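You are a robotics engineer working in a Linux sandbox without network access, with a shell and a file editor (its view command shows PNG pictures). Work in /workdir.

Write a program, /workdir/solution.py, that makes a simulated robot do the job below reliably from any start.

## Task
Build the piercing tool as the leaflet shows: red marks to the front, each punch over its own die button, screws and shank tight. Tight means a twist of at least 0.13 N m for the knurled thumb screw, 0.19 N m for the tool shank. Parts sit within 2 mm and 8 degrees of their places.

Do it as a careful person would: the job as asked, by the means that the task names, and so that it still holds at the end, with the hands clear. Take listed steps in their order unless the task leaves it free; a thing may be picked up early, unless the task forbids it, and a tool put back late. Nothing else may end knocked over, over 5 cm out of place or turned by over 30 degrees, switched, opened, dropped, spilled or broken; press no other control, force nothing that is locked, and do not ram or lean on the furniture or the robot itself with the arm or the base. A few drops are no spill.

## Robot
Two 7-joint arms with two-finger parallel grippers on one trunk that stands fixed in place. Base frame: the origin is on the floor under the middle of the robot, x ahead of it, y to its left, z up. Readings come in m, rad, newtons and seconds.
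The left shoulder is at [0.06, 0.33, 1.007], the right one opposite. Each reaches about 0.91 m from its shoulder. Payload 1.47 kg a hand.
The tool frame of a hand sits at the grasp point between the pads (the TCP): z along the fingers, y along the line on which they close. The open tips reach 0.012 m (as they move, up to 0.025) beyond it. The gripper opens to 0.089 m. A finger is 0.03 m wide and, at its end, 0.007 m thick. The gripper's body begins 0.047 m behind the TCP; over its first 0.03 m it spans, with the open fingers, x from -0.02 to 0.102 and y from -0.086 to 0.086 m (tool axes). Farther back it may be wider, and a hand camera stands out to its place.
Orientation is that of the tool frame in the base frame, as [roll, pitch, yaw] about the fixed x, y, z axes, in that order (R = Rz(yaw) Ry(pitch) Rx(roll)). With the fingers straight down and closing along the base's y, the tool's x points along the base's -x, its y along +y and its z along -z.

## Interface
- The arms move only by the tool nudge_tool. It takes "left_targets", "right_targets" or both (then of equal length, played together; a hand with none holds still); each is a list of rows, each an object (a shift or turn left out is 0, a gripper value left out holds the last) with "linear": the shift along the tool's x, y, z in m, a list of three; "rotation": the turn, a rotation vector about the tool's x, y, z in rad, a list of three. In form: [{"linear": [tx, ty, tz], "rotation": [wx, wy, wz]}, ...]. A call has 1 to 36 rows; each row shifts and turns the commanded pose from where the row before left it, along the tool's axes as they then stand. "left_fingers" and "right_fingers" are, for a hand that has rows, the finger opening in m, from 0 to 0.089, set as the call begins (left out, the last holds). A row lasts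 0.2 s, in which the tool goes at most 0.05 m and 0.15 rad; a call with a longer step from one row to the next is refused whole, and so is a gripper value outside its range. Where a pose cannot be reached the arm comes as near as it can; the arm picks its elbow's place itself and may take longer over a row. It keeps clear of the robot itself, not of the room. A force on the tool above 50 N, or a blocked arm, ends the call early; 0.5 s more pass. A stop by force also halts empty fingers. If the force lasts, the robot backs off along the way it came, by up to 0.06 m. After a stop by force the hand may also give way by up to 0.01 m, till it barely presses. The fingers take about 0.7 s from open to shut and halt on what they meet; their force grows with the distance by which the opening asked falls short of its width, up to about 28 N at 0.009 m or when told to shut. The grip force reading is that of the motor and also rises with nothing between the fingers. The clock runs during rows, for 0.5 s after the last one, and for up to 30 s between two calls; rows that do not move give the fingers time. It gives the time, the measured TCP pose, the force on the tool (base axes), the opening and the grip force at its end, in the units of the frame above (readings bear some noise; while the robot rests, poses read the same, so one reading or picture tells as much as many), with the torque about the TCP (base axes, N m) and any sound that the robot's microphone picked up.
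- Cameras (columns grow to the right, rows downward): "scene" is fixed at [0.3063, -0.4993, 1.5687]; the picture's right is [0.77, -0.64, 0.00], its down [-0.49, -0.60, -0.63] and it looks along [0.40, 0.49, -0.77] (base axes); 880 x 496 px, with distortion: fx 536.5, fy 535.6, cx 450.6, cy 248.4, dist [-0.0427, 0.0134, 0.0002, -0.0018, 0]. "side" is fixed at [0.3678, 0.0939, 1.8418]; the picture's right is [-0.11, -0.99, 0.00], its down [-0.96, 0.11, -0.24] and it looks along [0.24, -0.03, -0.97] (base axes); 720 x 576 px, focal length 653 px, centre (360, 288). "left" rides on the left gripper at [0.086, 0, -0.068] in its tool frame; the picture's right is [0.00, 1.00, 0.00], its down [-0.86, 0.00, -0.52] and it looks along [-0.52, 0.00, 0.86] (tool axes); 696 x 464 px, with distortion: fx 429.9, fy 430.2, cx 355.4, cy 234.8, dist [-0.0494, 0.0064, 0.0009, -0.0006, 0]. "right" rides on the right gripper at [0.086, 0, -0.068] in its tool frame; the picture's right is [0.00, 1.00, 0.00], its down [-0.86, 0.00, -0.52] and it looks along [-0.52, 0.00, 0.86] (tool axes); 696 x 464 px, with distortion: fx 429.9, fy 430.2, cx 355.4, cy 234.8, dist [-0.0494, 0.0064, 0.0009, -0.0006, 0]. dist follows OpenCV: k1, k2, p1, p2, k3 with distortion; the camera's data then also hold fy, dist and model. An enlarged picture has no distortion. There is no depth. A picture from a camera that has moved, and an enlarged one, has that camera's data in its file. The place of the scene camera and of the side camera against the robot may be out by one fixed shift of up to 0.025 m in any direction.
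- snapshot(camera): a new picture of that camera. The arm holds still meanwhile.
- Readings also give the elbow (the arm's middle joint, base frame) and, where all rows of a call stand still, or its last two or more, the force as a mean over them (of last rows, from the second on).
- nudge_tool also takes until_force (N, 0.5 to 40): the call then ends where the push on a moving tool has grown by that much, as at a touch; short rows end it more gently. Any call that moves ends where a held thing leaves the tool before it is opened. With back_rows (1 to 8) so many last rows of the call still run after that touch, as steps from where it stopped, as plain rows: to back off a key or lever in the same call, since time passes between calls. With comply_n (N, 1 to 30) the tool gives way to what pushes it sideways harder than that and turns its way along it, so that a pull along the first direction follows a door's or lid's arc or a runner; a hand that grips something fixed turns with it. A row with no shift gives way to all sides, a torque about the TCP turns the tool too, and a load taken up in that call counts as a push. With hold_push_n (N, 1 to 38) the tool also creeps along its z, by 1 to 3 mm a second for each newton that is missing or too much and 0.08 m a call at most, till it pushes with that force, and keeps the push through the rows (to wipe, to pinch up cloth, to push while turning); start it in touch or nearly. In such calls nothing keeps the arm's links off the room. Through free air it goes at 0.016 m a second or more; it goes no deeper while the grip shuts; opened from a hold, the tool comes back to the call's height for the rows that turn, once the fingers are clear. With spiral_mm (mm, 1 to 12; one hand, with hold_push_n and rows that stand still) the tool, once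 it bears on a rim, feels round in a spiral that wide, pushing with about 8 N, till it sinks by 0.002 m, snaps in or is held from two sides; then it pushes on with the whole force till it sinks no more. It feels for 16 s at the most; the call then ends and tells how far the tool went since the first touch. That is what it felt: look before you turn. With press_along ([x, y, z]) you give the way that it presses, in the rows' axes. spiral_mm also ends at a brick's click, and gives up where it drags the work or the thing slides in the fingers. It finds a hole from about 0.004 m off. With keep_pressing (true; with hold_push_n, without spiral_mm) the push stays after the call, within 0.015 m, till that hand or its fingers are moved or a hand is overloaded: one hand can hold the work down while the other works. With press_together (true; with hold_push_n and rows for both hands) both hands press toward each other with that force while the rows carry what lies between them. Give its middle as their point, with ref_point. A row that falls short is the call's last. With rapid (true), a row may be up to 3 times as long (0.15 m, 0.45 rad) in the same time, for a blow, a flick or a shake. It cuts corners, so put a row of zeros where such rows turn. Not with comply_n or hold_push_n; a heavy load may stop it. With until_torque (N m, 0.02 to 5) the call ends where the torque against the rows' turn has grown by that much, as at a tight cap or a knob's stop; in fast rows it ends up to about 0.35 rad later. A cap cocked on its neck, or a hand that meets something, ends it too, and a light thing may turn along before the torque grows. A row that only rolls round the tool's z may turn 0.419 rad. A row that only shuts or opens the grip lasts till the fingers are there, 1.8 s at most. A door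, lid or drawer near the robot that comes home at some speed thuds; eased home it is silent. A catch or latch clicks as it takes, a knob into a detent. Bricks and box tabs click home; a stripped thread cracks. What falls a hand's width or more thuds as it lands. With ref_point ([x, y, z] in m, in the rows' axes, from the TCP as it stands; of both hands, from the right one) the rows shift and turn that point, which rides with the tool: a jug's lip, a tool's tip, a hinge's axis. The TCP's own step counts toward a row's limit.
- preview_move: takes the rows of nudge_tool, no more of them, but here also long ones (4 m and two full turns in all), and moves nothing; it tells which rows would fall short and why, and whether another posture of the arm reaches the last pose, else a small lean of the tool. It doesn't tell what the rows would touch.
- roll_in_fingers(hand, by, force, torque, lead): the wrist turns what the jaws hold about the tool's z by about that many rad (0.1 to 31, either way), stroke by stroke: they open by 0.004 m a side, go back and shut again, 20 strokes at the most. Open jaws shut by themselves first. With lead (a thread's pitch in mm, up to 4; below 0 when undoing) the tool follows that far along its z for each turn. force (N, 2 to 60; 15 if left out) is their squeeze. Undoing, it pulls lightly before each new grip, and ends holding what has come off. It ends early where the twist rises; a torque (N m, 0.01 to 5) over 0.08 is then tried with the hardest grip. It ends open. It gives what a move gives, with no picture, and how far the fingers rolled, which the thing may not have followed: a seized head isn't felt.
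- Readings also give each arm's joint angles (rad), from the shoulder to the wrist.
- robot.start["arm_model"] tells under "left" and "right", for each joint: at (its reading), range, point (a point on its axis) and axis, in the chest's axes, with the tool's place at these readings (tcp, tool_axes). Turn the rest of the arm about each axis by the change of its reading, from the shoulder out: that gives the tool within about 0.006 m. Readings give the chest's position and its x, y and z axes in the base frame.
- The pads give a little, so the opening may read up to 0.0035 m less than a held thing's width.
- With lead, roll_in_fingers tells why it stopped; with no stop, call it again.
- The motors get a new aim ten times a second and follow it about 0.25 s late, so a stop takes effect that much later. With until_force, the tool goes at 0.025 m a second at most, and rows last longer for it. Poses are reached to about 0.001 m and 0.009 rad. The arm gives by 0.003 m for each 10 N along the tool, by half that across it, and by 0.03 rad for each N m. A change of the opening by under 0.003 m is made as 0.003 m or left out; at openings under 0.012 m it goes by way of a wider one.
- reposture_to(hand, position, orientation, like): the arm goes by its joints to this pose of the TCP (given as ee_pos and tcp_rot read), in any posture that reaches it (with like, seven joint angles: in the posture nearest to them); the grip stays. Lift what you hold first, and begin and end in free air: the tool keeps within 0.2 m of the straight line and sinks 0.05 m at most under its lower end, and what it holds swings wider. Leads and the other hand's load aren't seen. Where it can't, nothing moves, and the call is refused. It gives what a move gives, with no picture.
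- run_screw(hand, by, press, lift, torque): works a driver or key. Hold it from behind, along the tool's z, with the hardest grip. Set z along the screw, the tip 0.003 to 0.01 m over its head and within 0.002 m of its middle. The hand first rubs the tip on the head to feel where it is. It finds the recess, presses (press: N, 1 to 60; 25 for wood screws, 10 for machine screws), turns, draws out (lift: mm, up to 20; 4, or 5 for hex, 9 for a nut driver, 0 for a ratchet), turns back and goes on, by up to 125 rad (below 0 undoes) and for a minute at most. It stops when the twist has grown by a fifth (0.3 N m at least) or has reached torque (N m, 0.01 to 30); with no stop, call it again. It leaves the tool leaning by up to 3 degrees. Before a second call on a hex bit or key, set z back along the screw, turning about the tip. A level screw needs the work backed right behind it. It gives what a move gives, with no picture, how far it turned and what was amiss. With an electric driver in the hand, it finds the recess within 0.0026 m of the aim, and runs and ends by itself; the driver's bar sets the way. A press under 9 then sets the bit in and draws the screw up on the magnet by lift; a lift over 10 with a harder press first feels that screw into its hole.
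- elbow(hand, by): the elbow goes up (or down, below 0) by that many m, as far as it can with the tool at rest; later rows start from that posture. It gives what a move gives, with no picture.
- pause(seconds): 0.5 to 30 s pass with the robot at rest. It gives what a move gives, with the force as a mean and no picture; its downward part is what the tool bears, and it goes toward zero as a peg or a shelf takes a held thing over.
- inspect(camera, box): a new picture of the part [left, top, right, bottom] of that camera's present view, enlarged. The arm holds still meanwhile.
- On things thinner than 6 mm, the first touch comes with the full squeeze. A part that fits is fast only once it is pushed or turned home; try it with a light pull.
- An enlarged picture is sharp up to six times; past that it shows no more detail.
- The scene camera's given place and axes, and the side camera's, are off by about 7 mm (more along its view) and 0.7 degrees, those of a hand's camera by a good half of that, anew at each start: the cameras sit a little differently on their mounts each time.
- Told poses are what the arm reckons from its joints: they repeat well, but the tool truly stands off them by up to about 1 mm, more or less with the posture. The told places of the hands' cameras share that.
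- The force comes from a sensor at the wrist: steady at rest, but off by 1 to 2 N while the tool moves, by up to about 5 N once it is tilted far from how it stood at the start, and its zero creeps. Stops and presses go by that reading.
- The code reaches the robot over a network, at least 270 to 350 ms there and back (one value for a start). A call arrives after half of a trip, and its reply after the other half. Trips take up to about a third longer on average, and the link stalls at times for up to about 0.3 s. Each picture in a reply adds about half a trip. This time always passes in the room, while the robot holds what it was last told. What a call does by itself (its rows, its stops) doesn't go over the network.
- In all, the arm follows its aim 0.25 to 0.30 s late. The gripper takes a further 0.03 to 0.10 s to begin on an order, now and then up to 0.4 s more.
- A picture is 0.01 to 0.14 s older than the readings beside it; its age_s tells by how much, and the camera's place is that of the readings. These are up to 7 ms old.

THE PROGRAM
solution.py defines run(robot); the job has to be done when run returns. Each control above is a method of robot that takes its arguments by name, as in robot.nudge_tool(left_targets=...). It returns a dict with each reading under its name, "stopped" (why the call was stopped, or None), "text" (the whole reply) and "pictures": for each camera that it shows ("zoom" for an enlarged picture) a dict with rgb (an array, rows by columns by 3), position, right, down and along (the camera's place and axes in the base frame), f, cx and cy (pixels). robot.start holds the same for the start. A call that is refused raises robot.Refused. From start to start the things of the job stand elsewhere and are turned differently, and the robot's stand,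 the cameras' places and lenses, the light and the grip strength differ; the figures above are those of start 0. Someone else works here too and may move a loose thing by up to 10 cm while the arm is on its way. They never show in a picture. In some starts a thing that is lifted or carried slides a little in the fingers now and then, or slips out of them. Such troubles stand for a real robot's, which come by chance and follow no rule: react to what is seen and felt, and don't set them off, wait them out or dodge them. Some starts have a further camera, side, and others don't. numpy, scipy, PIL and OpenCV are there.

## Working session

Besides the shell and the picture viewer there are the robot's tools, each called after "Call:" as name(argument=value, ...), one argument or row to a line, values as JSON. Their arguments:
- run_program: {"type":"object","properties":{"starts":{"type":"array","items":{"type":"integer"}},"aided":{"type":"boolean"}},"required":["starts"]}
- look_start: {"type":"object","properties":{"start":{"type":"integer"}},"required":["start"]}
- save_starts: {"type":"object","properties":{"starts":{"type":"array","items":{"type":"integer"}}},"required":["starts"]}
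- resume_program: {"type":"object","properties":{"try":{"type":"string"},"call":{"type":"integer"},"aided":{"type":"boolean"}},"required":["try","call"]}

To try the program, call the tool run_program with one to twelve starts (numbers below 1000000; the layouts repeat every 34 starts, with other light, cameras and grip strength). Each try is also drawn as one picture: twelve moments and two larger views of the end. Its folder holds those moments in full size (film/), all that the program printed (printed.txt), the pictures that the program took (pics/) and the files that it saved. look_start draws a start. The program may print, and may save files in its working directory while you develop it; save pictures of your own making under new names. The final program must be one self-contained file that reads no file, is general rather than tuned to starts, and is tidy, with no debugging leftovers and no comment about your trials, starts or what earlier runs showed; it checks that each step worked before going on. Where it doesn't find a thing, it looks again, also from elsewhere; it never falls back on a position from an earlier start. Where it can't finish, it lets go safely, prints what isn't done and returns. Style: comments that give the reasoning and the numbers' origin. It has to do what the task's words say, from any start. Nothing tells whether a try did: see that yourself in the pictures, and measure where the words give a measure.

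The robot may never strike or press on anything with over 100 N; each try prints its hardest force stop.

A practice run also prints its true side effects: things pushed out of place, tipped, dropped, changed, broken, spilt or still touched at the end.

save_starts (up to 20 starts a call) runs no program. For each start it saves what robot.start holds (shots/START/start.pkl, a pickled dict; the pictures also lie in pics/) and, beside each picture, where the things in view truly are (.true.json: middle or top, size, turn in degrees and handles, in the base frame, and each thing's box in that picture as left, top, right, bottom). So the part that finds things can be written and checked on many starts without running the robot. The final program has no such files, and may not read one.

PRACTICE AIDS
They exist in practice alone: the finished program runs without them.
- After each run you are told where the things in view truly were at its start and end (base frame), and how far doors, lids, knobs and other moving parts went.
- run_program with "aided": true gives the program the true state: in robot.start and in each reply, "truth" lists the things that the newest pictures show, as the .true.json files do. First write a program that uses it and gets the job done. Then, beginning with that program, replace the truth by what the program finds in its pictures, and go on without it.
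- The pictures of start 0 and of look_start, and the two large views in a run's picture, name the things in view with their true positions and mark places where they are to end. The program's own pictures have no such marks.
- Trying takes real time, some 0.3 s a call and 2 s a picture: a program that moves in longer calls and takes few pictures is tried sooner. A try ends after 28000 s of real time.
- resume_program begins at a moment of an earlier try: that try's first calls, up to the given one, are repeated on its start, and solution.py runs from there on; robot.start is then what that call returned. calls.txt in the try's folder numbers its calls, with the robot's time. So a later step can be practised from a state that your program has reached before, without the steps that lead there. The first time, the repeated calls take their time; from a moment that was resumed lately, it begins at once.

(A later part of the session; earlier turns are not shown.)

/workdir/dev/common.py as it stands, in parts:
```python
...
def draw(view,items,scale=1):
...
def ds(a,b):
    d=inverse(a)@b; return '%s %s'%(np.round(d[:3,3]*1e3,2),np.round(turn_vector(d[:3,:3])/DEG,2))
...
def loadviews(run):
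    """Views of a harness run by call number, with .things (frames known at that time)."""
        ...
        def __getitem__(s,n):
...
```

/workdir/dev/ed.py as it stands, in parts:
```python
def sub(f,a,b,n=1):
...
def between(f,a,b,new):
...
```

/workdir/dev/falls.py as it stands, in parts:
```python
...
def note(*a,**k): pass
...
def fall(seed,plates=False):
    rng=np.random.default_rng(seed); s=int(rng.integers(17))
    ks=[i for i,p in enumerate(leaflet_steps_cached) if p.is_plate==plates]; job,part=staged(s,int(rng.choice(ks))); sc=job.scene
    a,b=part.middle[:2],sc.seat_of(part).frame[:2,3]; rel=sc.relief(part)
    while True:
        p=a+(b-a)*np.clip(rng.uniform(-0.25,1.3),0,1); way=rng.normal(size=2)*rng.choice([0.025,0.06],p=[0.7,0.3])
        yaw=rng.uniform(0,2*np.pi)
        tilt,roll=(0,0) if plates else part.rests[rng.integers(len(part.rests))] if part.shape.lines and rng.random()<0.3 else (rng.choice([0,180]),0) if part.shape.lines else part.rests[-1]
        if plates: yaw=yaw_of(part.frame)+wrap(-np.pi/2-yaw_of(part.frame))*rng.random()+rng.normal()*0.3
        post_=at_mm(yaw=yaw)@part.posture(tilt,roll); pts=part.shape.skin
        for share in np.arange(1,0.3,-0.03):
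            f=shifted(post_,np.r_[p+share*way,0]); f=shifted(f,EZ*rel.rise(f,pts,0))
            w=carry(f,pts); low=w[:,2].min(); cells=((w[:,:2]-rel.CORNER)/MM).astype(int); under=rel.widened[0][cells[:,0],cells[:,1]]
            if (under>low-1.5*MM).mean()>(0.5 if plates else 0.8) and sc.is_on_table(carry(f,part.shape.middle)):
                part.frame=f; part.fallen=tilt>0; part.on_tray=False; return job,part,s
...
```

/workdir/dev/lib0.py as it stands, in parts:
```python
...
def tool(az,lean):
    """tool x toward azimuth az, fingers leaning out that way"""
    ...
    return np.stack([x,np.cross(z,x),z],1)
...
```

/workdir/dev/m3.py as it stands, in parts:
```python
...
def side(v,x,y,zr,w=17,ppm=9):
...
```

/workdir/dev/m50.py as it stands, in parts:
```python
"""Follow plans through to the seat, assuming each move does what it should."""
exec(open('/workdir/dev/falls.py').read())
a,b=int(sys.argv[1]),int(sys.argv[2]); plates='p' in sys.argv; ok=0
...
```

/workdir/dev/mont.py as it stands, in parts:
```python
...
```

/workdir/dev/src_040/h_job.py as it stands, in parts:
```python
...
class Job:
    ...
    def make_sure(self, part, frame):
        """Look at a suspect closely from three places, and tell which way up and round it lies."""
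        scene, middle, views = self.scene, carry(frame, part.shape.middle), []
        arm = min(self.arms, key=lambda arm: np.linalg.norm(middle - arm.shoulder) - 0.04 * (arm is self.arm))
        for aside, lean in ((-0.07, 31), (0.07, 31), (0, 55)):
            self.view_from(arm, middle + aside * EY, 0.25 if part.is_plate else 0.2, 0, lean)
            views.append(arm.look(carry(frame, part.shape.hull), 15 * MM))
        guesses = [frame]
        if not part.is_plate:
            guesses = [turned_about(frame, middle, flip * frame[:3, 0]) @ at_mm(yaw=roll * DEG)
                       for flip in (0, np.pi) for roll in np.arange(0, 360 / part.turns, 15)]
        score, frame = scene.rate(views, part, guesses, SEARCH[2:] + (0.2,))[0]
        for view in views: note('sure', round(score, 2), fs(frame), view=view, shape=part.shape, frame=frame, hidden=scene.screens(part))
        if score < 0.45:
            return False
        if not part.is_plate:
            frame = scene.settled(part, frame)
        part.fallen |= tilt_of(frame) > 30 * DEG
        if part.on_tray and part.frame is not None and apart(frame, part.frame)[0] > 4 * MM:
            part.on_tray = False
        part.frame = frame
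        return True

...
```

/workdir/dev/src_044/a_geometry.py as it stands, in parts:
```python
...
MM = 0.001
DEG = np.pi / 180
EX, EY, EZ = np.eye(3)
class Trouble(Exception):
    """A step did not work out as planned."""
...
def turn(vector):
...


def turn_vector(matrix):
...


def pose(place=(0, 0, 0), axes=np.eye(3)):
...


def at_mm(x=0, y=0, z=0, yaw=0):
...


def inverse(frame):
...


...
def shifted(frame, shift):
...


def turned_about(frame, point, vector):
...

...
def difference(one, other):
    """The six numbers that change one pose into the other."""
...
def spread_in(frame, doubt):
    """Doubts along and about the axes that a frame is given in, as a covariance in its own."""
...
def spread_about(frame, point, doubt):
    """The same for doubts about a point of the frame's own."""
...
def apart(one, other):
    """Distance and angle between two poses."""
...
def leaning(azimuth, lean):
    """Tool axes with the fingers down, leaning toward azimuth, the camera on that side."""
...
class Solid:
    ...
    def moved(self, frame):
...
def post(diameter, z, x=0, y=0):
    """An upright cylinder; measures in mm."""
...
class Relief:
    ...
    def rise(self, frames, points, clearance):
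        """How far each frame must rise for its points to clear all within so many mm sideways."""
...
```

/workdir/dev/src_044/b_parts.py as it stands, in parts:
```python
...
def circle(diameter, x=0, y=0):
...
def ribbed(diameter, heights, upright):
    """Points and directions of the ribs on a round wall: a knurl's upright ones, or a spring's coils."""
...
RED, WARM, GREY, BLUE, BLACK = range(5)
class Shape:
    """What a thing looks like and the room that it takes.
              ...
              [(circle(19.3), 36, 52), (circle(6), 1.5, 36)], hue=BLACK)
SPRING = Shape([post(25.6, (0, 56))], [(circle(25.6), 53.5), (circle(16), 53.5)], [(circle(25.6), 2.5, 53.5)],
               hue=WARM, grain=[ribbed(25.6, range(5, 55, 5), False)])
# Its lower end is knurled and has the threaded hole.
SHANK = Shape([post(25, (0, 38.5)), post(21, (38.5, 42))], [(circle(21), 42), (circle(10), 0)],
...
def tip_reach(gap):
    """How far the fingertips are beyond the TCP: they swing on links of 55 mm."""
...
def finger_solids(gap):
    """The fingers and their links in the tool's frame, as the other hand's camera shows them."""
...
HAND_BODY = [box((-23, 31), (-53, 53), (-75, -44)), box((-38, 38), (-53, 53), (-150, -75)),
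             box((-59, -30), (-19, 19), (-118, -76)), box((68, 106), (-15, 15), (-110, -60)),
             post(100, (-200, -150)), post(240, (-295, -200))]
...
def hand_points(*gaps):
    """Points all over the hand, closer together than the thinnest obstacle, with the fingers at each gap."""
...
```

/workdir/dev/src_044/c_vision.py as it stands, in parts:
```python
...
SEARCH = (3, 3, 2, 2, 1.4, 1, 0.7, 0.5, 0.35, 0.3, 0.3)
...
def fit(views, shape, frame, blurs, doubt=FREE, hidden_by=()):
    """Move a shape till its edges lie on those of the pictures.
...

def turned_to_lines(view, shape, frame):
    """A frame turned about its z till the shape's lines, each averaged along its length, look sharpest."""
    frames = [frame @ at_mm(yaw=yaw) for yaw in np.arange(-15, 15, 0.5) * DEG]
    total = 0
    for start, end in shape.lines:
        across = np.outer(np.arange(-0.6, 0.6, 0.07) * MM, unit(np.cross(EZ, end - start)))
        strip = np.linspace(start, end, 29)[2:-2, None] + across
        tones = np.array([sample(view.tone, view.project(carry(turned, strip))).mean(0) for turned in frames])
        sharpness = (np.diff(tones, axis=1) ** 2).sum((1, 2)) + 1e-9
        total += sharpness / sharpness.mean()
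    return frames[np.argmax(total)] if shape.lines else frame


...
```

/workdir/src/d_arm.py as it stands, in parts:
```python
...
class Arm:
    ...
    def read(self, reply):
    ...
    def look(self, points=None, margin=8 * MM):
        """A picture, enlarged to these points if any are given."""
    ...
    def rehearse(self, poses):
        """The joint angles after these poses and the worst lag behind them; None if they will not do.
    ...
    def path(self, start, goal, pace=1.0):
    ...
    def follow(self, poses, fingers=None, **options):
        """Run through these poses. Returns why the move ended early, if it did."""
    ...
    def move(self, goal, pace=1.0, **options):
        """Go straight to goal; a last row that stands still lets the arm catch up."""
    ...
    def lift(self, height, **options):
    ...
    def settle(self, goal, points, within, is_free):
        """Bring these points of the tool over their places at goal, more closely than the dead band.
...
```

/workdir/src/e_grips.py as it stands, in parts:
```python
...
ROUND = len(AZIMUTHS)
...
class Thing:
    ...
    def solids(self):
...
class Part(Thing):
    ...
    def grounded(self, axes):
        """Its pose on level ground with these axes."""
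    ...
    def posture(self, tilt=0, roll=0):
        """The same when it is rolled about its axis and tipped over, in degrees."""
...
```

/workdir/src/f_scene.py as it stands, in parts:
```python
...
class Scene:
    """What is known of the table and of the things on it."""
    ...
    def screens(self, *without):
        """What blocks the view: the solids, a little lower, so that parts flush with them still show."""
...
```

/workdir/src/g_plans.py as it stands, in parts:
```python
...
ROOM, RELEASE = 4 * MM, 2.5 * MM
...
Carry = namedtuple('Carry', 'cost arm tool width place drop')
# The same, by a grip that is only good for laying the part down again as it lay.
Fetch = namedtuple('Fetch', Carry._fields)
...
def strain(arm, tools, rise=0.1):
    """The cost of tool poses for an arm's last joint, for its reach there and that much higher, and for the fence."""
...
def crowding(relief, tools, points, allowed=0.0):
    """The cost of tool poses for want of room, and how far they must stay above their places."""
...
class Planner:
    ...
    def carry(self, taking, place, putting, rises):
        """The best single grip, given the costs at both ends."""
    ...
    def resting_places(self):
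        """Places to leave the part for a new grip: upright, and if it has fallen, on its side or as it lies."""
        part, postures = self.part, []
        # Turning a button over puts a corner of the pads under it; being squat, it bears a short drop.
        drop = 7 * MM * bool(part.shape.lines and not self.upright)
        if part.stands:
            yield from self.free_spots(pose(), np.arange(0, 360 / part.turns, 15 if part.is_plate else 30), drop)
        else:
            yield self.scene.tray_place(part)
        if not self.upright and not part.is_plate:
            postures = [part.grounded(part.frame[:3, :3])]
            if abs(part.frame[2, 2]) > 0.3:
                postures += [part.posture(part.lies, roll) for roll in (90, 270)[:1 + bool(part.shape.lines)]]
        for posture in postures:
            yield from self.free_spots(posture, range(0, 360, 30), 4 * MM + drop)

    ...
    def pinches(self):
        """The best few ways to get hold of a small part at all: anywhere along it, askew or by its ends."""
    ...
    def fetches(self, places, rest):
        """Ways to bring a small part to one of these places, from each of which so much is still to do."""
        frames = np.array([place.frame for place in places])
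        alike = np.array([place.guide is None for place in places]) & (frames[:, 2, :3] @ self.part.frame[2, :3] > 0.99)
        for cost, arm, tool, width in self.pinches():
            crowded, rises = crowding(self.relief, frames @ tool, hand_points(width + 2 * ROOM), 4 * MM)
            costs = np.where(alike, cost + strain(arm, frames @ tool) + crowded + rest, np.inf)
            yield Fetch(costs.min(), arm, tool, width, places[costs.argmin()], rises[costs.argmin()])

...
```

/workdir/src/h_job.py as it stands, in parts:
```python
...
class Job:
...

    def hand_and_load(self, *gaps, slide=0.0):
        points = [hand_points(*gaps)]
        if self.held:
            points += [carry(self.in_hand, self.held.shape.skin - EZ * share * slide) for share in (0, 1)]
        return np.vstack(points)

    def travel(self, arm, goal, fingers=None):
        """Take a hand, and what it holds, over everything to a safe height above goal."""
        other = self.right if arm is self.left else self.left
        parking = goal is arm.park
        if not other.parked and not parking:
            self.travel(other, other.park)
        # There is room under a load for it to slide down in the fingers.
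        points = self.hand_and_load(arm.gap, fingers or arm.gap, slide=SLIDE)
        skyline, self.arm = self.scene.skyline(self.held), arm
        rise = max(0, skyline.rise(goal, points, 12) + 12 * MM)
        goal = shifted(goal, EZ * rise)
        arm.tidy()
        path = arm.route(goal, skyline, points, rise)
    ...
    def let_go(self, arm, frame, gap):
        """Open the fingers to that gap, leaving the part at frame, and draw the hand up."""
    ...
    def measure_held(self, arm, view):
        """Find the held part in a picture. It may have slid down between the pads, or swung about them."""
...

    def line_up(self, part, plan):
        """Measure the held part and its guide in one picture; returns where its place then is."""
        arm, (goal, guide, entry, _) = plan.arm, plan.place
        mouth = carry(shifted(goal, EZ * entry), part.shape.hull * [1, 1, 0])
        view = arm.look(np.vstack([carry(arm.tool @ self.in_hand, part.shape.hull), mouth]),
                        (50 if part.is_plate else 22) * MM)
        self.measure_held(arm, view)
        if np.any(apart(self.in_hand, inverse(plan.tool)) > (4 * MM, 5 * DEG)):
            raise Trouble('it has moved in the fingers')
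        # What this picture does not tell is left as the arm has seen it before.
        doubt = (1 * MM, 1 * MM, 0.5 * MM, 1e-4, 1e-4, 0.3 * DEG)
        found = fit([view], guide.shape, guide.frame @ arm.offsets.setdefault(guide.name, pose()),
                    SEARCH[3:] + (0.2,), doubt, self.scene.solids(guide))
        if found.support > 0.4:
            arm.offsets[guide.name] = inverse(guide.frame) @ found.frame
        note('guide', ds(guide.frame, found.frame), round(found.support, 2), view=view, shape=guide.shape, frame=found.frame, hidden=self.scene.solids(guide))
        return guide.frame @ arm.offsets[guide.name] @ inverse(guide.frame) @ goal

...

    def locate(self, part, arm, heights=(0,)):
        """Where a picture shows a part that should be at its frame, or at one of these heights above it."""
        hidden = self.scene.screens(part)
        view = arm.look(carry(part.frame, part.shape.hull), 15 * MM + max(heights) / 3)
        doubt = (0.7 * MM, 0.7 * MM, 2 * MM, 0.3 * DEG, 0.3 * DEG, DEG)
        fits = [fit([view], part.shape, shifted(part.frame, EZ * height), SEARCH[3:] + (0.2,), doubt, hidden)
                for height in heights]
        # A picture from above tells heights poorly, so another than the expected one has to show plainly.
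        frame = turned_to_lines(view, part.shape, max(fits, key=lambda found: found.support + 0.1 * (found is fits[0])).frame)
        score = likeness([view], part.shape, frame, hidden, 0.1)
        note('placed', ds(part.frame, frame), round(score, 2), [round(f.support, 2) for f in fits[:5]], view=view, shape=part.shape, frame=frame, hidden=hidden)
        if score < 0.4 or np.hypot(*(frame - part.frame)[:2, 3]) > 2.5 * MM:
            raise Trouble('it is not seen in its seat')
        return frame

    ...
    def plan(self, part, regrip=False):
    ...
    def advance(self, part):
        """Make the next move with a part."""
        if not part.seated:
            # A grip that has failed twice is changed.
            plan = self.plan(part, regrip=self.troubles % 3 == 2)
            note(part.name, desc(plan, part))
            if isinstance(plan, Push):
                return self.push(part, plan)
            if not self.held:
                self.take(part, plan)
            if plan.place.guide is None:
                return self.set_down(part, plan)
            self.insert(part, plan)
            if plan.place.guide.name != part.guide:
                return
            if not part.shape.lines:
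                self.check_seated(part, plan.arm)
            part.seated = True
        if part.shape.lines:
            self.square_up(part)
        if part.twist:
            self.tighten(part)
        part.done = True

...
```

View /workdir/v/m.png

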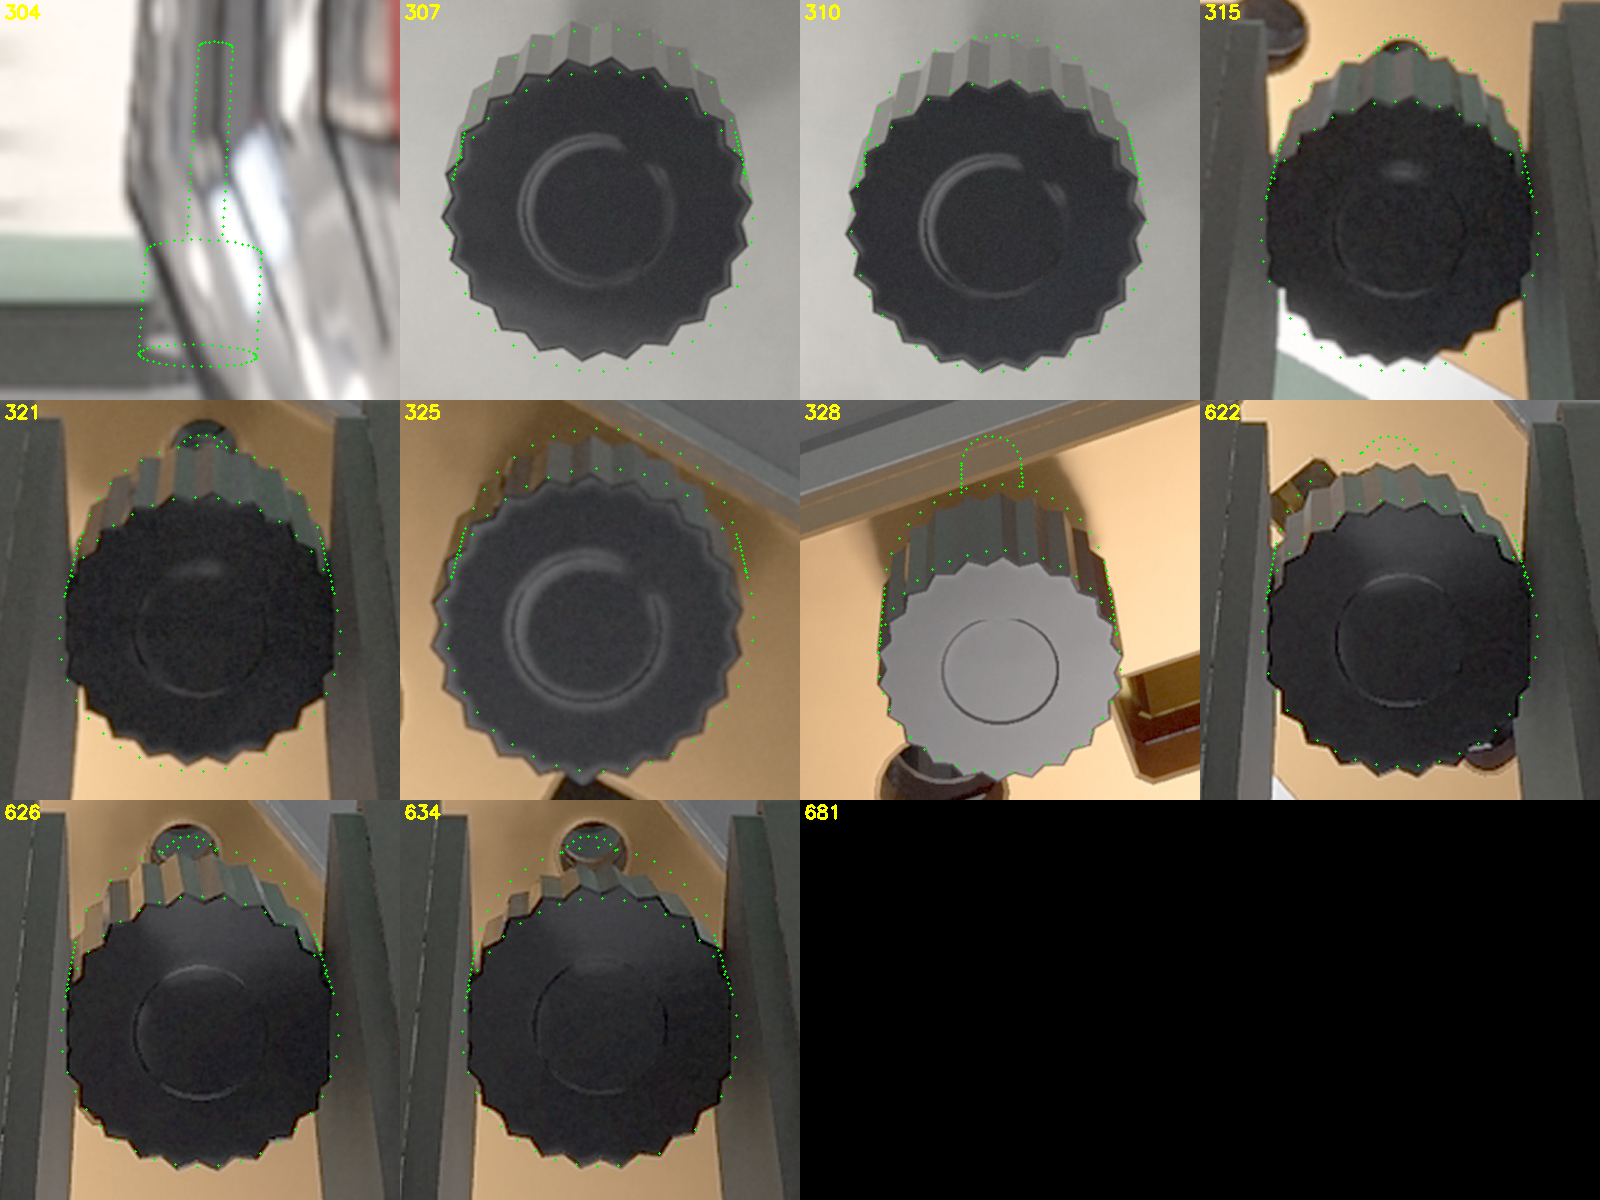

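```bash
cd /workdir && cat > dev/m64.py <<'E'
exec(open('/workdir/dev/common.py').read())
for run,ns in (('runs/041_start3',(315,321,479,485)),('runs/045_start5',(622,626,634,1122,1127,1133,1300,1305,1315,1395,1401,1406))):
    V=loadviews(run); sc=Scene()
    for n in ns:
        if n not in V: continue
        d=dict.__getitem__(V,n)[0]; view=V[n]
        if not d['held']: continue
        for k,f in view.things.items(): sc.things[k].frame=f
        part=sc.things[d['held']]; hidden=sc.screens(part); in_hand=d['in_hand']; was=view.tool@in_hand
        pinch=carry(view.tool,EZ*(tip_reach(view.gap)-4*MM)); doubt=spread_in(in_hand,(1*MM,0.5*MM,1*MM,0.3*DEG,2*DEG,0.5*DEG)); o=[]
        for swing in (-15,-10,-7,-4,0,4,7,10,15):
            f=fit([view],part.shape,turned_about(was,pinch,swing*DEG*view.tool[:3,1]),SEARCH[4:]+(0.2,),doubt,hidden)
            o.append('%.1f:%.2f'%(turn_vector(f.frame[:3,:3]@was[:3,:3].T)@view.tool[:3,1]/DEG,f.support))
        print(n,part.name,*o)
E
python3 dev/m64.py
```

```text
315 left thumb screw -14.9:0.52 -8.3:0.57 -6.2:0.63 -4.0:0.58 -0.5:0.62 4.2:0.42 6.5:0.40 10.2:0.33 15.2:0.30
321 left thumb screw -14.9:0.51 -9.1:0.39 -5.9:0.58 -3.7:0.59 0.1:0.59 3.7:0.51 7.3:0.41 9.9:0.39 14.5:0.31
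479 right thumb screw -15.4:0.47 -9.9:0.57 -6.4:0.58 -4.3:0.61 -0.8:0.65 3.1:0.43 7.0:0.32 9.9:0.31 15.6:0.26
622 left thumb screw -15.6:0.46 -9.8:0.50 -7.2:0.61 -4.4:0.63 -0.5:0.51 3.8:0.40 7.2:0.39 10.1:0.36 14.7:0.33
626 left thumb screw -15.3:0.47 -10.1:0.40 -6.7:0.58 -4.0:0.62 0.3:0.57 2.4:0.57 7.1:0.41 10.6:0.39 14.8:0.36
634 left thumb screw -15.4:0.55 -9.8:0.63 -7.2:0.65 -4.2:0.60 1.0:0.54 3.9:0.45 7.1:0.41 10.4:0.35 14.6:0.34
1122 square punch -15.5:0.43 -10.3:0.50 -7.5:0.58 -3.1:0.58 0.2:0.74 3.7:0.68 6.4:0.58 10.4:0.59 15.2:0.57
1127 square punch -15.7:0.45 -10.2:0.44 -7.5:0.50 -3.2:0.58 -0.2:0.75 2.6:0.73 6.7:0.58 9.7:0.62 15.3:0.57
1133 square punch -15.1:0.44 -10.0:0.40 -7.5:0.42 -2.8:0.51 -0.4:0.58 4.0:0.50 6.8:0.56 10.0:0.60 15.3:0.54
1300 oblong punch -15.2:0.39 -10.0:0.42 -6.8:0.48 -3.6:0.65 -0.3:0.65 4.3:0.55 6.6:0.65 10.1:0.56 15.3:0.53
1305 oblong punch -15.2:0.40 -10.2:0.44 -7.5:0.46 -3.6:0.58 -0.3:0.71 3.6:0.61 6.7:0.67 10.2:0.57 15.4:0.51
1315 oblong punch -14.9:0.37 -9.8:0.44 -6.5:0.46 -2.7:0.63 -0.5:0.70 4.1:0.59 6.7:0.61 10.4:0.59 15.3:0.49
1395 oblong punch -14.2:0.38 -9.7:0.41 -6.9:0.42 -3.6:0.44 0.3:0.58 3.0:0.54 7.4:0.47 10.3:0.54 15.3:0.53
1401 oblong punch -14.7:0.37 -9.8:0.41 -7.0:0.46 -3.2:0.52 0.0:0.59 3.7:0.52 6.8:0.44 10.0:0.53 15.0:0.53
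1406 oblong punch -14.4:0.40 -9.7:0.47 -7.0:0.49 -2.3:0.70 -0.5:0.69 3.9:0.57 7.0:0.58 9.7:0.49 15.1:0.52
```

```bash
cd /workdir && awk '$1>=858&&$1<=872' runs/045_start5/log.txt | cut -c1-120; grep -h -A12 "die spring .* az" runs/03[3-7]*/log.txt runs/041*/log.txt | grep held | cut -c1-80; R=runs/045_start5; python3 dev/mont.py v/m.png 3 520 $R/n086[0-9]_seen.jpg $R/n086[0-9]_held.jpg $R/n084[5-9]_held.jpg $R/n085*_held.jpg $R/n0715_sure.jpg
```

```text
858 placed [-0.63 -0.3  -0.1 ] [0.06 0.   0.02] 0.82 [np.float64(0.78), np.float64(0.75), np.float64(0.72), np.float64(0
858 RESULT left die spring True 1
858 right die spring  0.7 r az140 l20 at [ 0  0 29] w26 d0.4 spare 110 94 tw -22 -31 to [711 -48 761] y0
861 seen [ 0.75 -0.32 -0.1 ] [-0.04 -0.03  0.02] 0.87
864 seen [ 0.01  0.04 -0.11] [-0.02  0.   -0.04] 0.87
865 down [-0.31  0.29 -0.11] [0.04 0.03 0.06] [0.1 0.5 0.6] None
866 shut [0.6 0.9 1.2] 0.0259
869 held [ 5.85 -4.69  0.68] [ -8.9  -10.7    0.02] 0.87
869 TROUBLE right die spring it has moved in the fingers
870 right die spring  0.6 r az140 l34 at [ 0  0 29] w26 d0.7 spare 76 138 tw -29 -38 to [711 -48 761] y0
872 DROP at 4 7 [701.8 -58.4 943.5] yaw 50.17 tilt 146.03
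536 held [0.12 0.49 0.12] [ 0.07 -0.05  0.02] 0.84
541 held [-0.01 -0.05  0.01] [-0.18 -0.04  0.07] 0.84
557 held [-0.46 -0.03 -3.07] [-0.42 -0.44  0.02] 0.8
563 held [-0.02  0.01  0.16] [-0.04 -0.11  0.03] 0.8
639 held [-0.14  0.15 -0.09] [0.1  0.01 0.04] 0.79
644 held [ 0.02  0.01 -0.01] [-0.13 -0.06 -0.03] 0.71
662 held [-0.28  0.09 -3.11] [ 0.05  0.25 -0.04] 0.8
665 held [-0.04  0.06 -0.07] [ 0.01  0.07 -0.02] 0.8
590 held [-2.2  -3.81 -0.07] [-6.06  3.53 -0.  ] 0.9
594 held [ 0.01  0.04 -0.  ] [-0.  0.  0.] 0.9
598 held [-0.01  0.    0.  ] [ 0. -0.  0.] 0.89
608 held [ 0.33  0.66 -3.09] [-0.13  0.07  0.01] 0.86
629 held [ 0.04 -0.03 -0.58] [-0.23 -0.3   0.01] 0.76
635 held [ 0.09 -0.06 -0.45] [-0.2  -0.19 -0.02] 0.74
```

View /workdir/v/m.png

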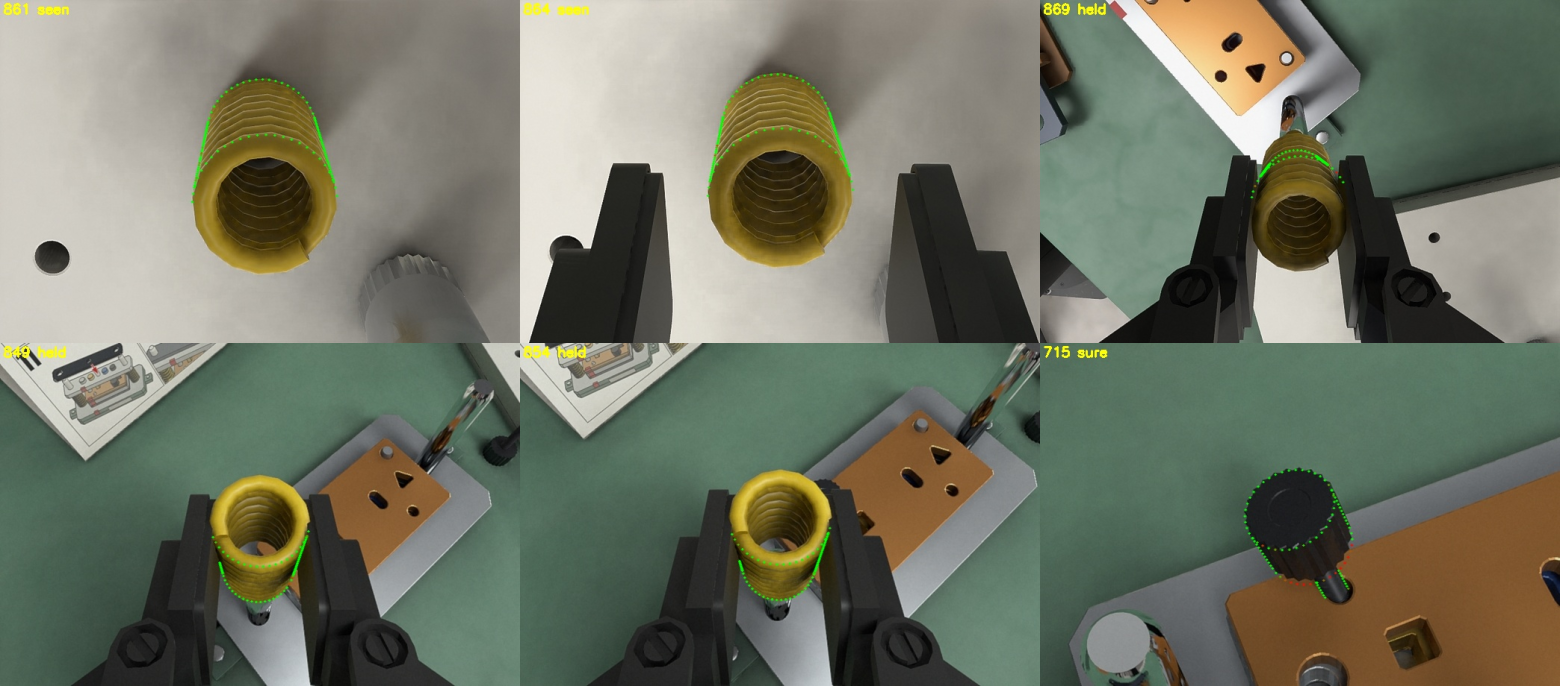

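```bash
cd /workdir && python3 - <<'E'
exec(open('dev/ed.py').read())
between('src/b_parts.py','SPRING = Shape(','# Its lower end is knurled','''# The top coil shows its outline at the middle of the wire, which stands 2.5 mm higher.
SPRING = Shape([post(25.6, (0, 53.5)), post(1, (53.5, 56), -10), post(1, (53.5, 56), 10)],
               [(circle(25.6), 53.5), (circle(16), 53.5)], [(circle(25.6), 2.5, 53.5)],
               hue=WARM, grain=[ribbed(25.6, range(5, 55, 5), False)])
''')
sub('src/c_vision.py','def turned_to_lines(','''def fit_around(view, shape, frame, doubt, hidden_by):
    """A fine fit from guesses up to 3 mm to any side, since long edges alone would hold a wrong one in place."""
    shifts = [np.array([x, y, 0]) * MM for x, y in product((0, -3, -1.5, 1.5, 3), repeat=2)]
    fits = [fit([view], shape, frame @ pose(shift), SEARCH[4:] + (0.2,), doubt, hidden_by) for shift in shifts]
    return max(fits, key=lambda found: found.support - 15 * apart(frame, found.frame)[0])


def turned_to_lines(''')
between('src/h_job.py','    def line_up(','    def locate(','''    def look_across(self, arm):
        """Measure a long part's swing with the other hand's camera, as the hand that holds it sees it end on."""
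        part, other = self.held, self.other(arm)
        place = np.array([0.52, min(0.3 * other.side, other.fence - 0.27), 1.0])
        way = part.middle - place
        goal = pose(place, leaning(0.7 * np.arctan2(way[1], way[0]), 70 * DEG))
        paths = [other.path(other.aim, goal) + [goal], other.path(goal, other.park) + [other.park]]
        if not other.rehearse(paths[0] + paths[1]):
            return
        other.follow(paths[0])
        view = other.look(carry(part.frame, part.shape.hull), 15 * MM)
        other.move(other.park)
        hidden = self.scene.screens(part) + [solid.moved(arm.tool) for solid in finger_solids(arm.gap) + HAND_BODY]
        top = carry(part.frame, 2 * part.shape.middle)
        doubt = spread_about(self.in_hand, 2 * part.shape.middle, (2 * MM,) * 3 + (0.2 * DEG, 4 * DEG, 0.2 * DEG))
        found = max((fit([view], part.shape, turned_about(part.frame, top, swing * DEG * arm.tool[:3, 1]),
                         SEARCH[2:] + (0.2,), doubt, hidden) for swing in range(-15, 16, 3)), key=lambda found: found.support)
        note('across', ds(part.frame, found.frame), round(found.support, 2), view=view, shape=part.shape, frame=found.frame, hidden=hidden)
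        if found.support > 0.5:
            # The arms disagree about places, so only the swing is taken over.
            swing = turn_vector(found.frame[:3, :3] @ part.frame[:3, :3].T) @ arm.tool[:3, 1]
            part.frame = turned_about(part.frame, top, swing * arm.tool[:3, 1])
            self.in_hand = inverse(arm.tool) @ part.frame

    def line_up(self, part, plan, doubtful=False):
        """Measure the held part and its guide in one picture; returns where its place then is."""
        arm, (goal, guide, entry, _) = plan.arm, plan.place
        mouth = carry(shifted(goal, EZ * entry), part.shape.hull * [1, 1, 0])
        view = arm.look(np.vstack([carry(arm.tool @ self.in_hand, part.shape.hull), mouth]),
                        (50 if part.is_plate else 22) * MM)
        self.measure_held(arm, view)
        if doubtful and not (part.is_plate or part.shape.lines):
            self.look_across(arm)
        if np.any(apart(self.in_hand, inverse(plan.tool)) > (4 * MM, 5 * DEG)):
            raise Trouble('it has moved in the fingers')
        # What this picture does not tell is left as the arm has seen it before.
        doubt = (1 * MM, 1 * MM, 0.5 * MM, 1e-4, 1e-4, 0.3 * DEG)
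        found = fit_around(view, guide.shape, guide.frame @ arm.offsets.setdefault(guide.name, pose()),
                           doubt, self.scene.solids(guide))
        if found.support > 0.4:
            arm.offsets[guide.name] = inverse(guide.frame) @ found.frame
        note('guide', ds(guide.frame, found.frame), round(found.support, 2), view=view, shape=guide.shape, frame=found.frame, hidden=self.scene.solids(guide))
        return guide.frame @ arm.offsets[guide.name] @ inverse(guide.frame) @ goal

    def insert(self, part, plan):
        arm, entry, relief = plan.arm, plan.place.entry, self.scene.relief(part)

        def height():
            return (arm.tool @ self.in_hand)[2, 3] - goal[2, 3]

        def miss():
            return np.hypot(*(carry(arm.tool @ self.in_hand, part.leading) - carry(goal, part.leading))[:, :2].T).max()

        def hover():
            arm.settle(shifted(goal, EZ * (entry + 3 * MM)) @ inverse(self.in_hand), carry(self.in_hand, part.leading),
                       0.3 * MM, lambda aside: relief.rise(aside, self.hand_and_load(arm.gap), 2) < 0)
        self.travel(arm, shifted(plan.place.frame, EZ * entry) @ inverse(self.in_hand))
        goal = self.line_up(part, plan)
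        arm.move(shifted(goal, EZ * (entry + 10 * MM)) @ inverse(self.in_hand), 0.6)
        hover()
        # The chamfers catch within about 1 mm. If two tries fail, try in a ring round the
        # spot; a profile that has fallen is tried a little turned, too.
        offsets = [at_mm(yaw=yaw * DEG) for yaw in (8, -8) if part.fallen and part.turns < ROUND]
        offsets += [pose(turn(bearing * DEG * EZ) @ EX * 1.3 * MM) for bearing in (0, 180, 60, 240, 120, 300)]
        for attempt, offset in enumerate([pose(), pose()] + offsets):
            # Each miss may have shifted it in the fingers, so each try is measured anew.
            goal = self.line_up(part, plan, attempt > 0 or self.troubles > 0) @ offset
            note('miss', ds(goal, arm.tool @ self.in_hand))
            if miss() > 0.45 * MM or not entry + MM < height() < entry + 6 * MM:
                hover()
            if miss() > 1.2 * MM:
                continue
            # Slowly where it may meet something: at the mouth and at the bottom.
            end, heights = plan.drop if plan.drop > 0.5 * MM else -2 * MM, [height()]
            while heights[-1] > end:
                slow = heights[-1] > entry - 3 * MM or heights[-1] < end + 6 * MM
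                heights.append(max(end, heights[-1] - (1.3 if slow else 4) * MM))
            arm.follow([shifted(arm.aim, EZ * (h - heights[0])) for h in heights[1:] + [end]], until_force=12)
            note('went to', ds(goal, arm.tool @ self.in_hand), arm.force, arm.stopped and arm.stopped[:20])
            if height() < max(plan.drop + 2 * MM, entry - 8 * MM):
                break
            arm.lift(entry + 4 * MM - height())
        else:
            raise Trouble('it does not go in')
        stuck = height() > plan.drop + 2.5 * MM
        self.let_go(arm, goal @ inverse(offset), arm.load + 2 * RELEASE)
        if stuck:
            raise Trouble('it has not gone right down')

''')
sub('src/h_job.py',"""        fits = [fit([view], part.shape, shifted(part.frame, EZ * height), SEARCH[3:] + (0.2,), doubt, hidden)
                for height in heights]
""","""        fits = [fit([view], part.shape, shifted(part.frame, EZ * height), SEARCH[3:] + (0.2,), doubt, hidden)
                for height in heights]
        if fits[0].support < 0.55:
            fits[0] = fit_around(view, part.shape, part.frame, doubt, hidden)
""")
sub('src/h_job.py',"""            part.seated = True
        if part.shape.lines:""","""            # Each arm has its own small error, so the place that both go by is the one by design.
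            part.frame, part.seated = plan.place.frame, True
        if part.shape.lines:""")
sub('src/h_job.py',"""        other = self.right if arm is self.left else self.left
        parking = goal is arm.park
""","""        other, parking = self.other(arm), goal is arm.park
""")
sub('src/h_job.py',"""    def hand_and_load(""","""    def other(self, arm):
        return self.right if arm is self.left else self.left

    def hand_and_load(""")
sub('src/h_job.py',"np.hypot(*(frame - part.frame)[:2, 3]) > 2.5 * MM","np.hypot(*(frame - part.frame)[:2, 3]) > 3 * MM")
between('src/g_plans.py',"        if not self.upright and not part.is_plate:\n            postures","        for posture in postures:","""        if not part.is_plate:
            postures = [] if self.upright else [part.grounded(part.frame[:3, :3])]
            if abs(part.frame[2, 2]) > 0.3 and (postures or self.held):
                postures += [part.posture(part.lies, roll) for roll in (90, 270)[:1 + bool(part.shape.lines)]]
""")
sub('src/g_plans.py',"upright, and if it has fallen, on its side or as it lies.","upright, and if need be on its side or as it lies.")
between('src/g_plans.py',"        alike = np.array(","            yield Fetch(","""        # Such a grip is too unsure to stand it up by; it is laid down as it lies, or else on its side.
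        turning = np.where(frames[:, 2, :3] @ self.part.frame[2, :3] > 0.99, 0, np.where(abs(frames[:, 2, 2]) < 0.3, 5, np.inf))
        rest = rest + np.where([place.guide is None for place in places], turning, np.inf)
        for cost, arm, tool, width in self.pinches():
            crowded, rises = crowding(self.relief, frames @ tool, hand_points(width + 2 * ROOM), 4 * MM)
            costs = cost + strain(arm, frames @ tool) + crowded + rest
""")
sub('src/g_plans.py',"# The same, by a grip that is only good for laying the part down again as it lay.","# The same, by a grip that is only good for laying the part down again.")
sub('dev/falls.py',"else part.rests[-1]\n","else part.rests[-1] if 'u' not in sys.argv or part.reversible else (180,0)\n")
E
cat > dev/m65.py <<'E'
exec(open('/workdir/dev/common.py').read())
import re
for run in ('runs/045_start5','runs/041_start3'):
    V=loadviews(run); sc=Scene(); prev={}
    for l in open(run+'/log.txt'):
        m=re.match(r'(\d+) guide (.*)',l)
        if not m: continue
        n=int(m[1]); d=dict.__getitem__(V,n)[0]; view=V[n]
        for k,f in view.things.items(): sc.things[k].frame=f
        part=sc.things[d['held']]; part.frame=view.tool@d['in_hand']; g=sc.things[part.guide]
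        if np.linalg.norm((part.frame-g.frame)[:2,3])>0.1: continue
        t=time.time(); f=fit_around(view,g.shape,g.frame,(1*MM,1*MM,0.5*MM,1e-4,1e-4,0.3*DEG),sc.solids(g))
        old=np.array(m[2].split(']')[0][1:].split(),float); new=difference(g.frame,f.frame)[:3]*1e3
        if np.hypot(*(old-new)[:2])>0.35: print(run[5:8],n,part.name,d['arm'],old,m[2].split()[-1],'->',np.round(new,2),'%.2f %.1fs'%(f.support,time.time()-t))
E
OMP_NUM_THREADS=1 python3 dev/m65.py > /tmp/o0 & OMP_NUM_THREADS=1 python3 dev/m44.py 35 spring;  OMP_NUM_THREADS=1 python3 dev/m44.py 41 spring; OMP_NUM_THREADS=1 timeout 400 python3 dev/m50.py 200 216 v u; wait; cat /tmp/o0
```

```text
spring  rank 1 (false 1) of 6 0.51 0.61 [3.9 1.8] [3.1 2.2] 5 6s
spring  rank 1 (false 1) of 4 0.64 0.66 [ 3.3 11.7] [ 3.3 12.6] 4 6s
200 0 right die spring [ 693. -143.  776.] 5s 90 F10>90 C2>base
201 5 tool shank [ 686. -130.  760.] 8s 180 F16>180 C8>90 C1>base
202 3 triangular die button [ 593. -177.  770.] 1s 0 C11>0 C4>die 
203 5 square punch [694. -97. 765.] 4s 180 FAIL
204 12 left die spring [ 794. -293.  776.] 1s 90 C7>base
205 9 triangular punch [ 689. -295.  789.] 5s 180 FAIL
206 9 oblong punch [ 737. -173.  789.] 4s 180 FAIL
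207 1 oblong die button [ 652. -160.  770.] 2s 0 F10>0 C2>die 
208 15 tool shank [634. -36. 760.] 2s 180 C9>90 C1>base
209 11 oblong die button [ 621. -102.  746.] 0s 0 C1>die 
210 4 round punch [713. 167. 855.] 5s 180 FAIL
211 2 left thumb screw [ 689. -137.  789.] 4s 180 FAIL
212 0 left die spring [ 786. -101.  752.] 1s 90 C10>90 C3>base
213 2 right die spring [ 779. -159.  776.] 0s 90 C3>base
214 0 right dowel pin [726.   2. 765.] 1s 90 C14>90 C4>base
215 14 triangular punch [ 676. -347.  789.] 5s 180 FAIL
ok 10 of 16
045 626 left thumb screw right [-0.8   0.42 -0.54] 0.72 -> [-1.   -0.07 -0.21] 0.68 1.0s
045 692 left thumb screw left [-0.35  1.64  0.27] 0.8 -> [-0.61  2.1  -0.1 ] 0.82 1.1s
045 726 left thumb screw left [0.18 1.39 0.52] 0.49 -> [ 1.   -0.16  0.11] 0.77 1.1s
045 730 left thumb screw left [0.94 1.89 0.34] 0.54 -> [ 1.03  0.02 -0.04] 0.72 1.0s
045 739 left thumb screw left [1.25 1.9  0.17] 0.57 -> [ 1.26 -0.01 -0.09] 0.73 1.0s
045 1010 round punch right [-0.59 -0.67 -0.04] 0.32 -> [-2.4  -0.87 -0.1 ] 0.62 1.1s
045 1071 round punch left [-0.69 -0.17 -0.21] 0.61 -> [-1.09 -0.21 -0.14] 0.64 1.1s
045 1122 square punch right [-0.35 -0.59  0.  ] 0.31 -> [-3.12 -0.52 -0.09] 0.60 1.1s
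045 1127 square punch right [-0.35 -0.68 -0.03] 0.38 -> [-2.95 -0.93 -0.01] 0.59 1.1s
045 1133 square punch right [-0.31 -0.81 -0.01] 0.41 -> [-2.98 -0.96 -0.03] 0.60 1.0s
045 1300 oblong punch right [-0.82 -0.4  -0.05] 0.5 -> [-2.77 -0.25 -0.13] 0.86 1.1s
045 1305 oblong punch right [-1.86 -0.42 -0.03] 0.59 -> [-2.5  -0.37 -0.21] 0.76 1.0s
045 1541 backing plate right [-0.85  0.34 -0.92] 0.92 -> [-0.41  0.22 -0.11] 0.89 0.9s
045 1545 backing plate right [-0.67  0.09 -0.68] 0.89 -> [-0.29  0.06 -0.09] 0.92 0.9s
045 1592 tool shank right [-1.24 -0.24 -0.66] 0.83 -> [-1.7  -0.21  0.06] 0.83 0.9s
041 96 packing plate left [ 0.34  0.47 -0.04] 0.75 -> [ 1.29  0.45 -0.04] 0.83 0.9s
041 102 packing plate left [ 0.33  0.53 -0.19] 0.79 -> [ 1.35  0.58 -0.2 ] 0.81 0.9s
041 131 die plate left [-0.45  0.31 -0.58] 0.9 -> [ 0.05  0.35 -0.53] 0.90 0.9s
041 275 stripper plate left [-0.12  0.55  0.03] 0.72 -> [1.46 0.52 0.06] 0.86 1.0s
041 284 stripper plate left [-0.02  0.4   0.09] 0.79 -> [ 1.62  0.39 -0.15] 0.89 0.9s
041 291 stripper plate left [-0.02  0.62 -0.24] 0.88 -> [-1.5   0.66 -0.15] 0.91 0.9s
041 650 punch holder left [ 0.77  0.53 -0.01] 0.85 -> [-0.36  0.52 -0.02] 0.85 0.9s
041 656 punch holder left [ 0.84  0.52 -0.03] 0.8 -> [-0.37  0.53 -0.08] 0.85 0.8s
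```

```bash
cd /workdir && awk '($1>=268&&$1<=304)||($1>=90&&$1<=108)||($1>=645&&$1<=660)' runs/041_start3/log.txt | grep "held\|guide\|miss\|went" | cut -c1-110; cat > dev/m66.py <<'E'
exec(open('/workdir/dev/common.py').read())
run='runs/041_start3'; V=loadviews(run); sc=Scene(); ims=[]
for n in (102,284,291,656):
    d=dict.__getitem__(V,n)[0]; view=V[n]
    for k,f in view.things.items(): sc.things[k].frame=f
    part=sc.things[d['held']]; part.frame=view.tool@d['in_hand']; g=sc.things[part.guide]; o=[]
    for x in np.arange(-3,3.1,0.75):
        f=fit([view],g.shape,g.frame@at_mm(x),SEARCH[4:]+(0.2,),(1*MM,1*MM,0.5*MM,1e-4,1e-4,0.3*DEG),sc.solids(g)); dd=difference(g.frame,f.frame)*1e3
        o.append('%.1f:%.2f'%(dd[0],f.support))
    print(n,*o); f=fit_around(view,g.shape,g.frame,(1*MM,1*MM,0.5*MM,1e-4,1e-4,0.3*DEG),sc.solids(g))
    ims.append(draw(view,[(g.shape,f.frame,sc.solids(g))]))
cv2.imwrite('v/m.png',np.vstack([np.hstack(ims[:2]),np.hstack(ims[2:])]))
E
python3 dev/m66.py
```

```text
96 held [-0.29 -0.17 -0.25] [-0.03  0.11 -0.02] 0.74
96 guide [ 0.34  0.47 -0.04] [ 0.   -0.    0.07] 0.75
102 held [-0.09  0.03 -0.08] [-0.02  0.1   0.03] 0.76
102 guide [ 0.33  0.53 -0.19] [ 0.   -0.    0.08] 0.79
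102 miss [ 0.11 -0.17 38.12] [-0.05  0.04 -0.25]
103 went to [ 0.3  -0.29  5.52] [-0.11  0.04  0.24] [-0.3  0.  -2.4] None
275 held [ 0.13 -0.16 -3.14] [-0.13  1.66  0.25] 0.5
275 guide [-0.12  0.55  0.03] [ 0.   -0.    0.04] 0.72
281 held [-0.5   0.04 -0.64] [-0.02  1.06  0.24] 0.77
284 held [ 0.26 -0.05  0.03] [ 0.01 -0.28 -0.2 ] 0.76
284 guide [-0.02  0.4   0.09] [ 0.   -0.    0.03] 0.79
287 held [-0.06  0.08 -0.14] [0.01 0.22 0.12] 0.77
287 guide [-0.02  0.54 -0.24] [ 0.   -0.    0.06] 0.85
287 miss [ 0.   -0.02 18.87] [ 0.27 -0.08 -0.02]
288 went to [ 0.01  0.72 15.31] [ 0.34 -0.33  0.01] [-0.3 -0.5 -2.5] stopped in row 8 (le
291 held [-0.12 -0.13  0.36] [-0.09  0.23 -0.03] 0.75
291 guide [-0.02  0.62 -0.24] [ 0.   -0.    0.07] 0.88
291 miss [ 0.01 -0.43 19.49] [-0.46  0.42 -0.07]
296 went to [ 0.2   0.58 15.6 ] [ 0.11 -0.21  0.36] [-0.6 -0.3 -1.9] stopped in row 8 (le
301 went to [ 1.82  0.62 -0.37] [ 0.17  0.13 -0.08] [-0.6 -0.1 -1.5] None
650 held [-0.12  0.31 -0.15] [-0.25  0.33  1.07] 0.66
650 guide [ 0.77  0.53 -0.01] [ 0.   -0.    0.03] 0.85
656 held [-0.01 -0.13 -0.01] [ 0.08 -0.33  0.32] 0.76
656 guide [ 0.84  0.52 -0.03] [ 0.   -0.    0.06] 0.8
656 miss [ 0.27 -0.08 47.52] [-0.02 -0.44  0.18]
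657 went to [-0.42  0.2  -0.45] [ 0.03 -0.5   0.14] [-0.9  0.1 -0.7] None
102 -3.0:0.56 -2.2:0.55 -1.4:0.61 -0.7:0.64 0.0:0.68 0.9:0.82 1.5:0.79 2.3:0.77 3.0:0.79
284 -2.8:0.77 -2.5:0.80 -1.1:0.80 -0.7:0.80 -0.0:0.79 1.1:0.84 1.6:0.89 1.7:0.88 1.9:0.87
291 -3.0:0.86 -2.2:0.85 -1.5:0.89 -0.7:0.89 0.0:0.86 0.8:0.87 1.5:0.87 2.3:0.85 3.0:0.90
656 -3.0:0.76 -2.3:0.76 -1.3:0.80 -0.5:0.85 -0.4:0.85 0.8:0.80 1.2:0.78 2.3:0.77 2.9:0.77
```

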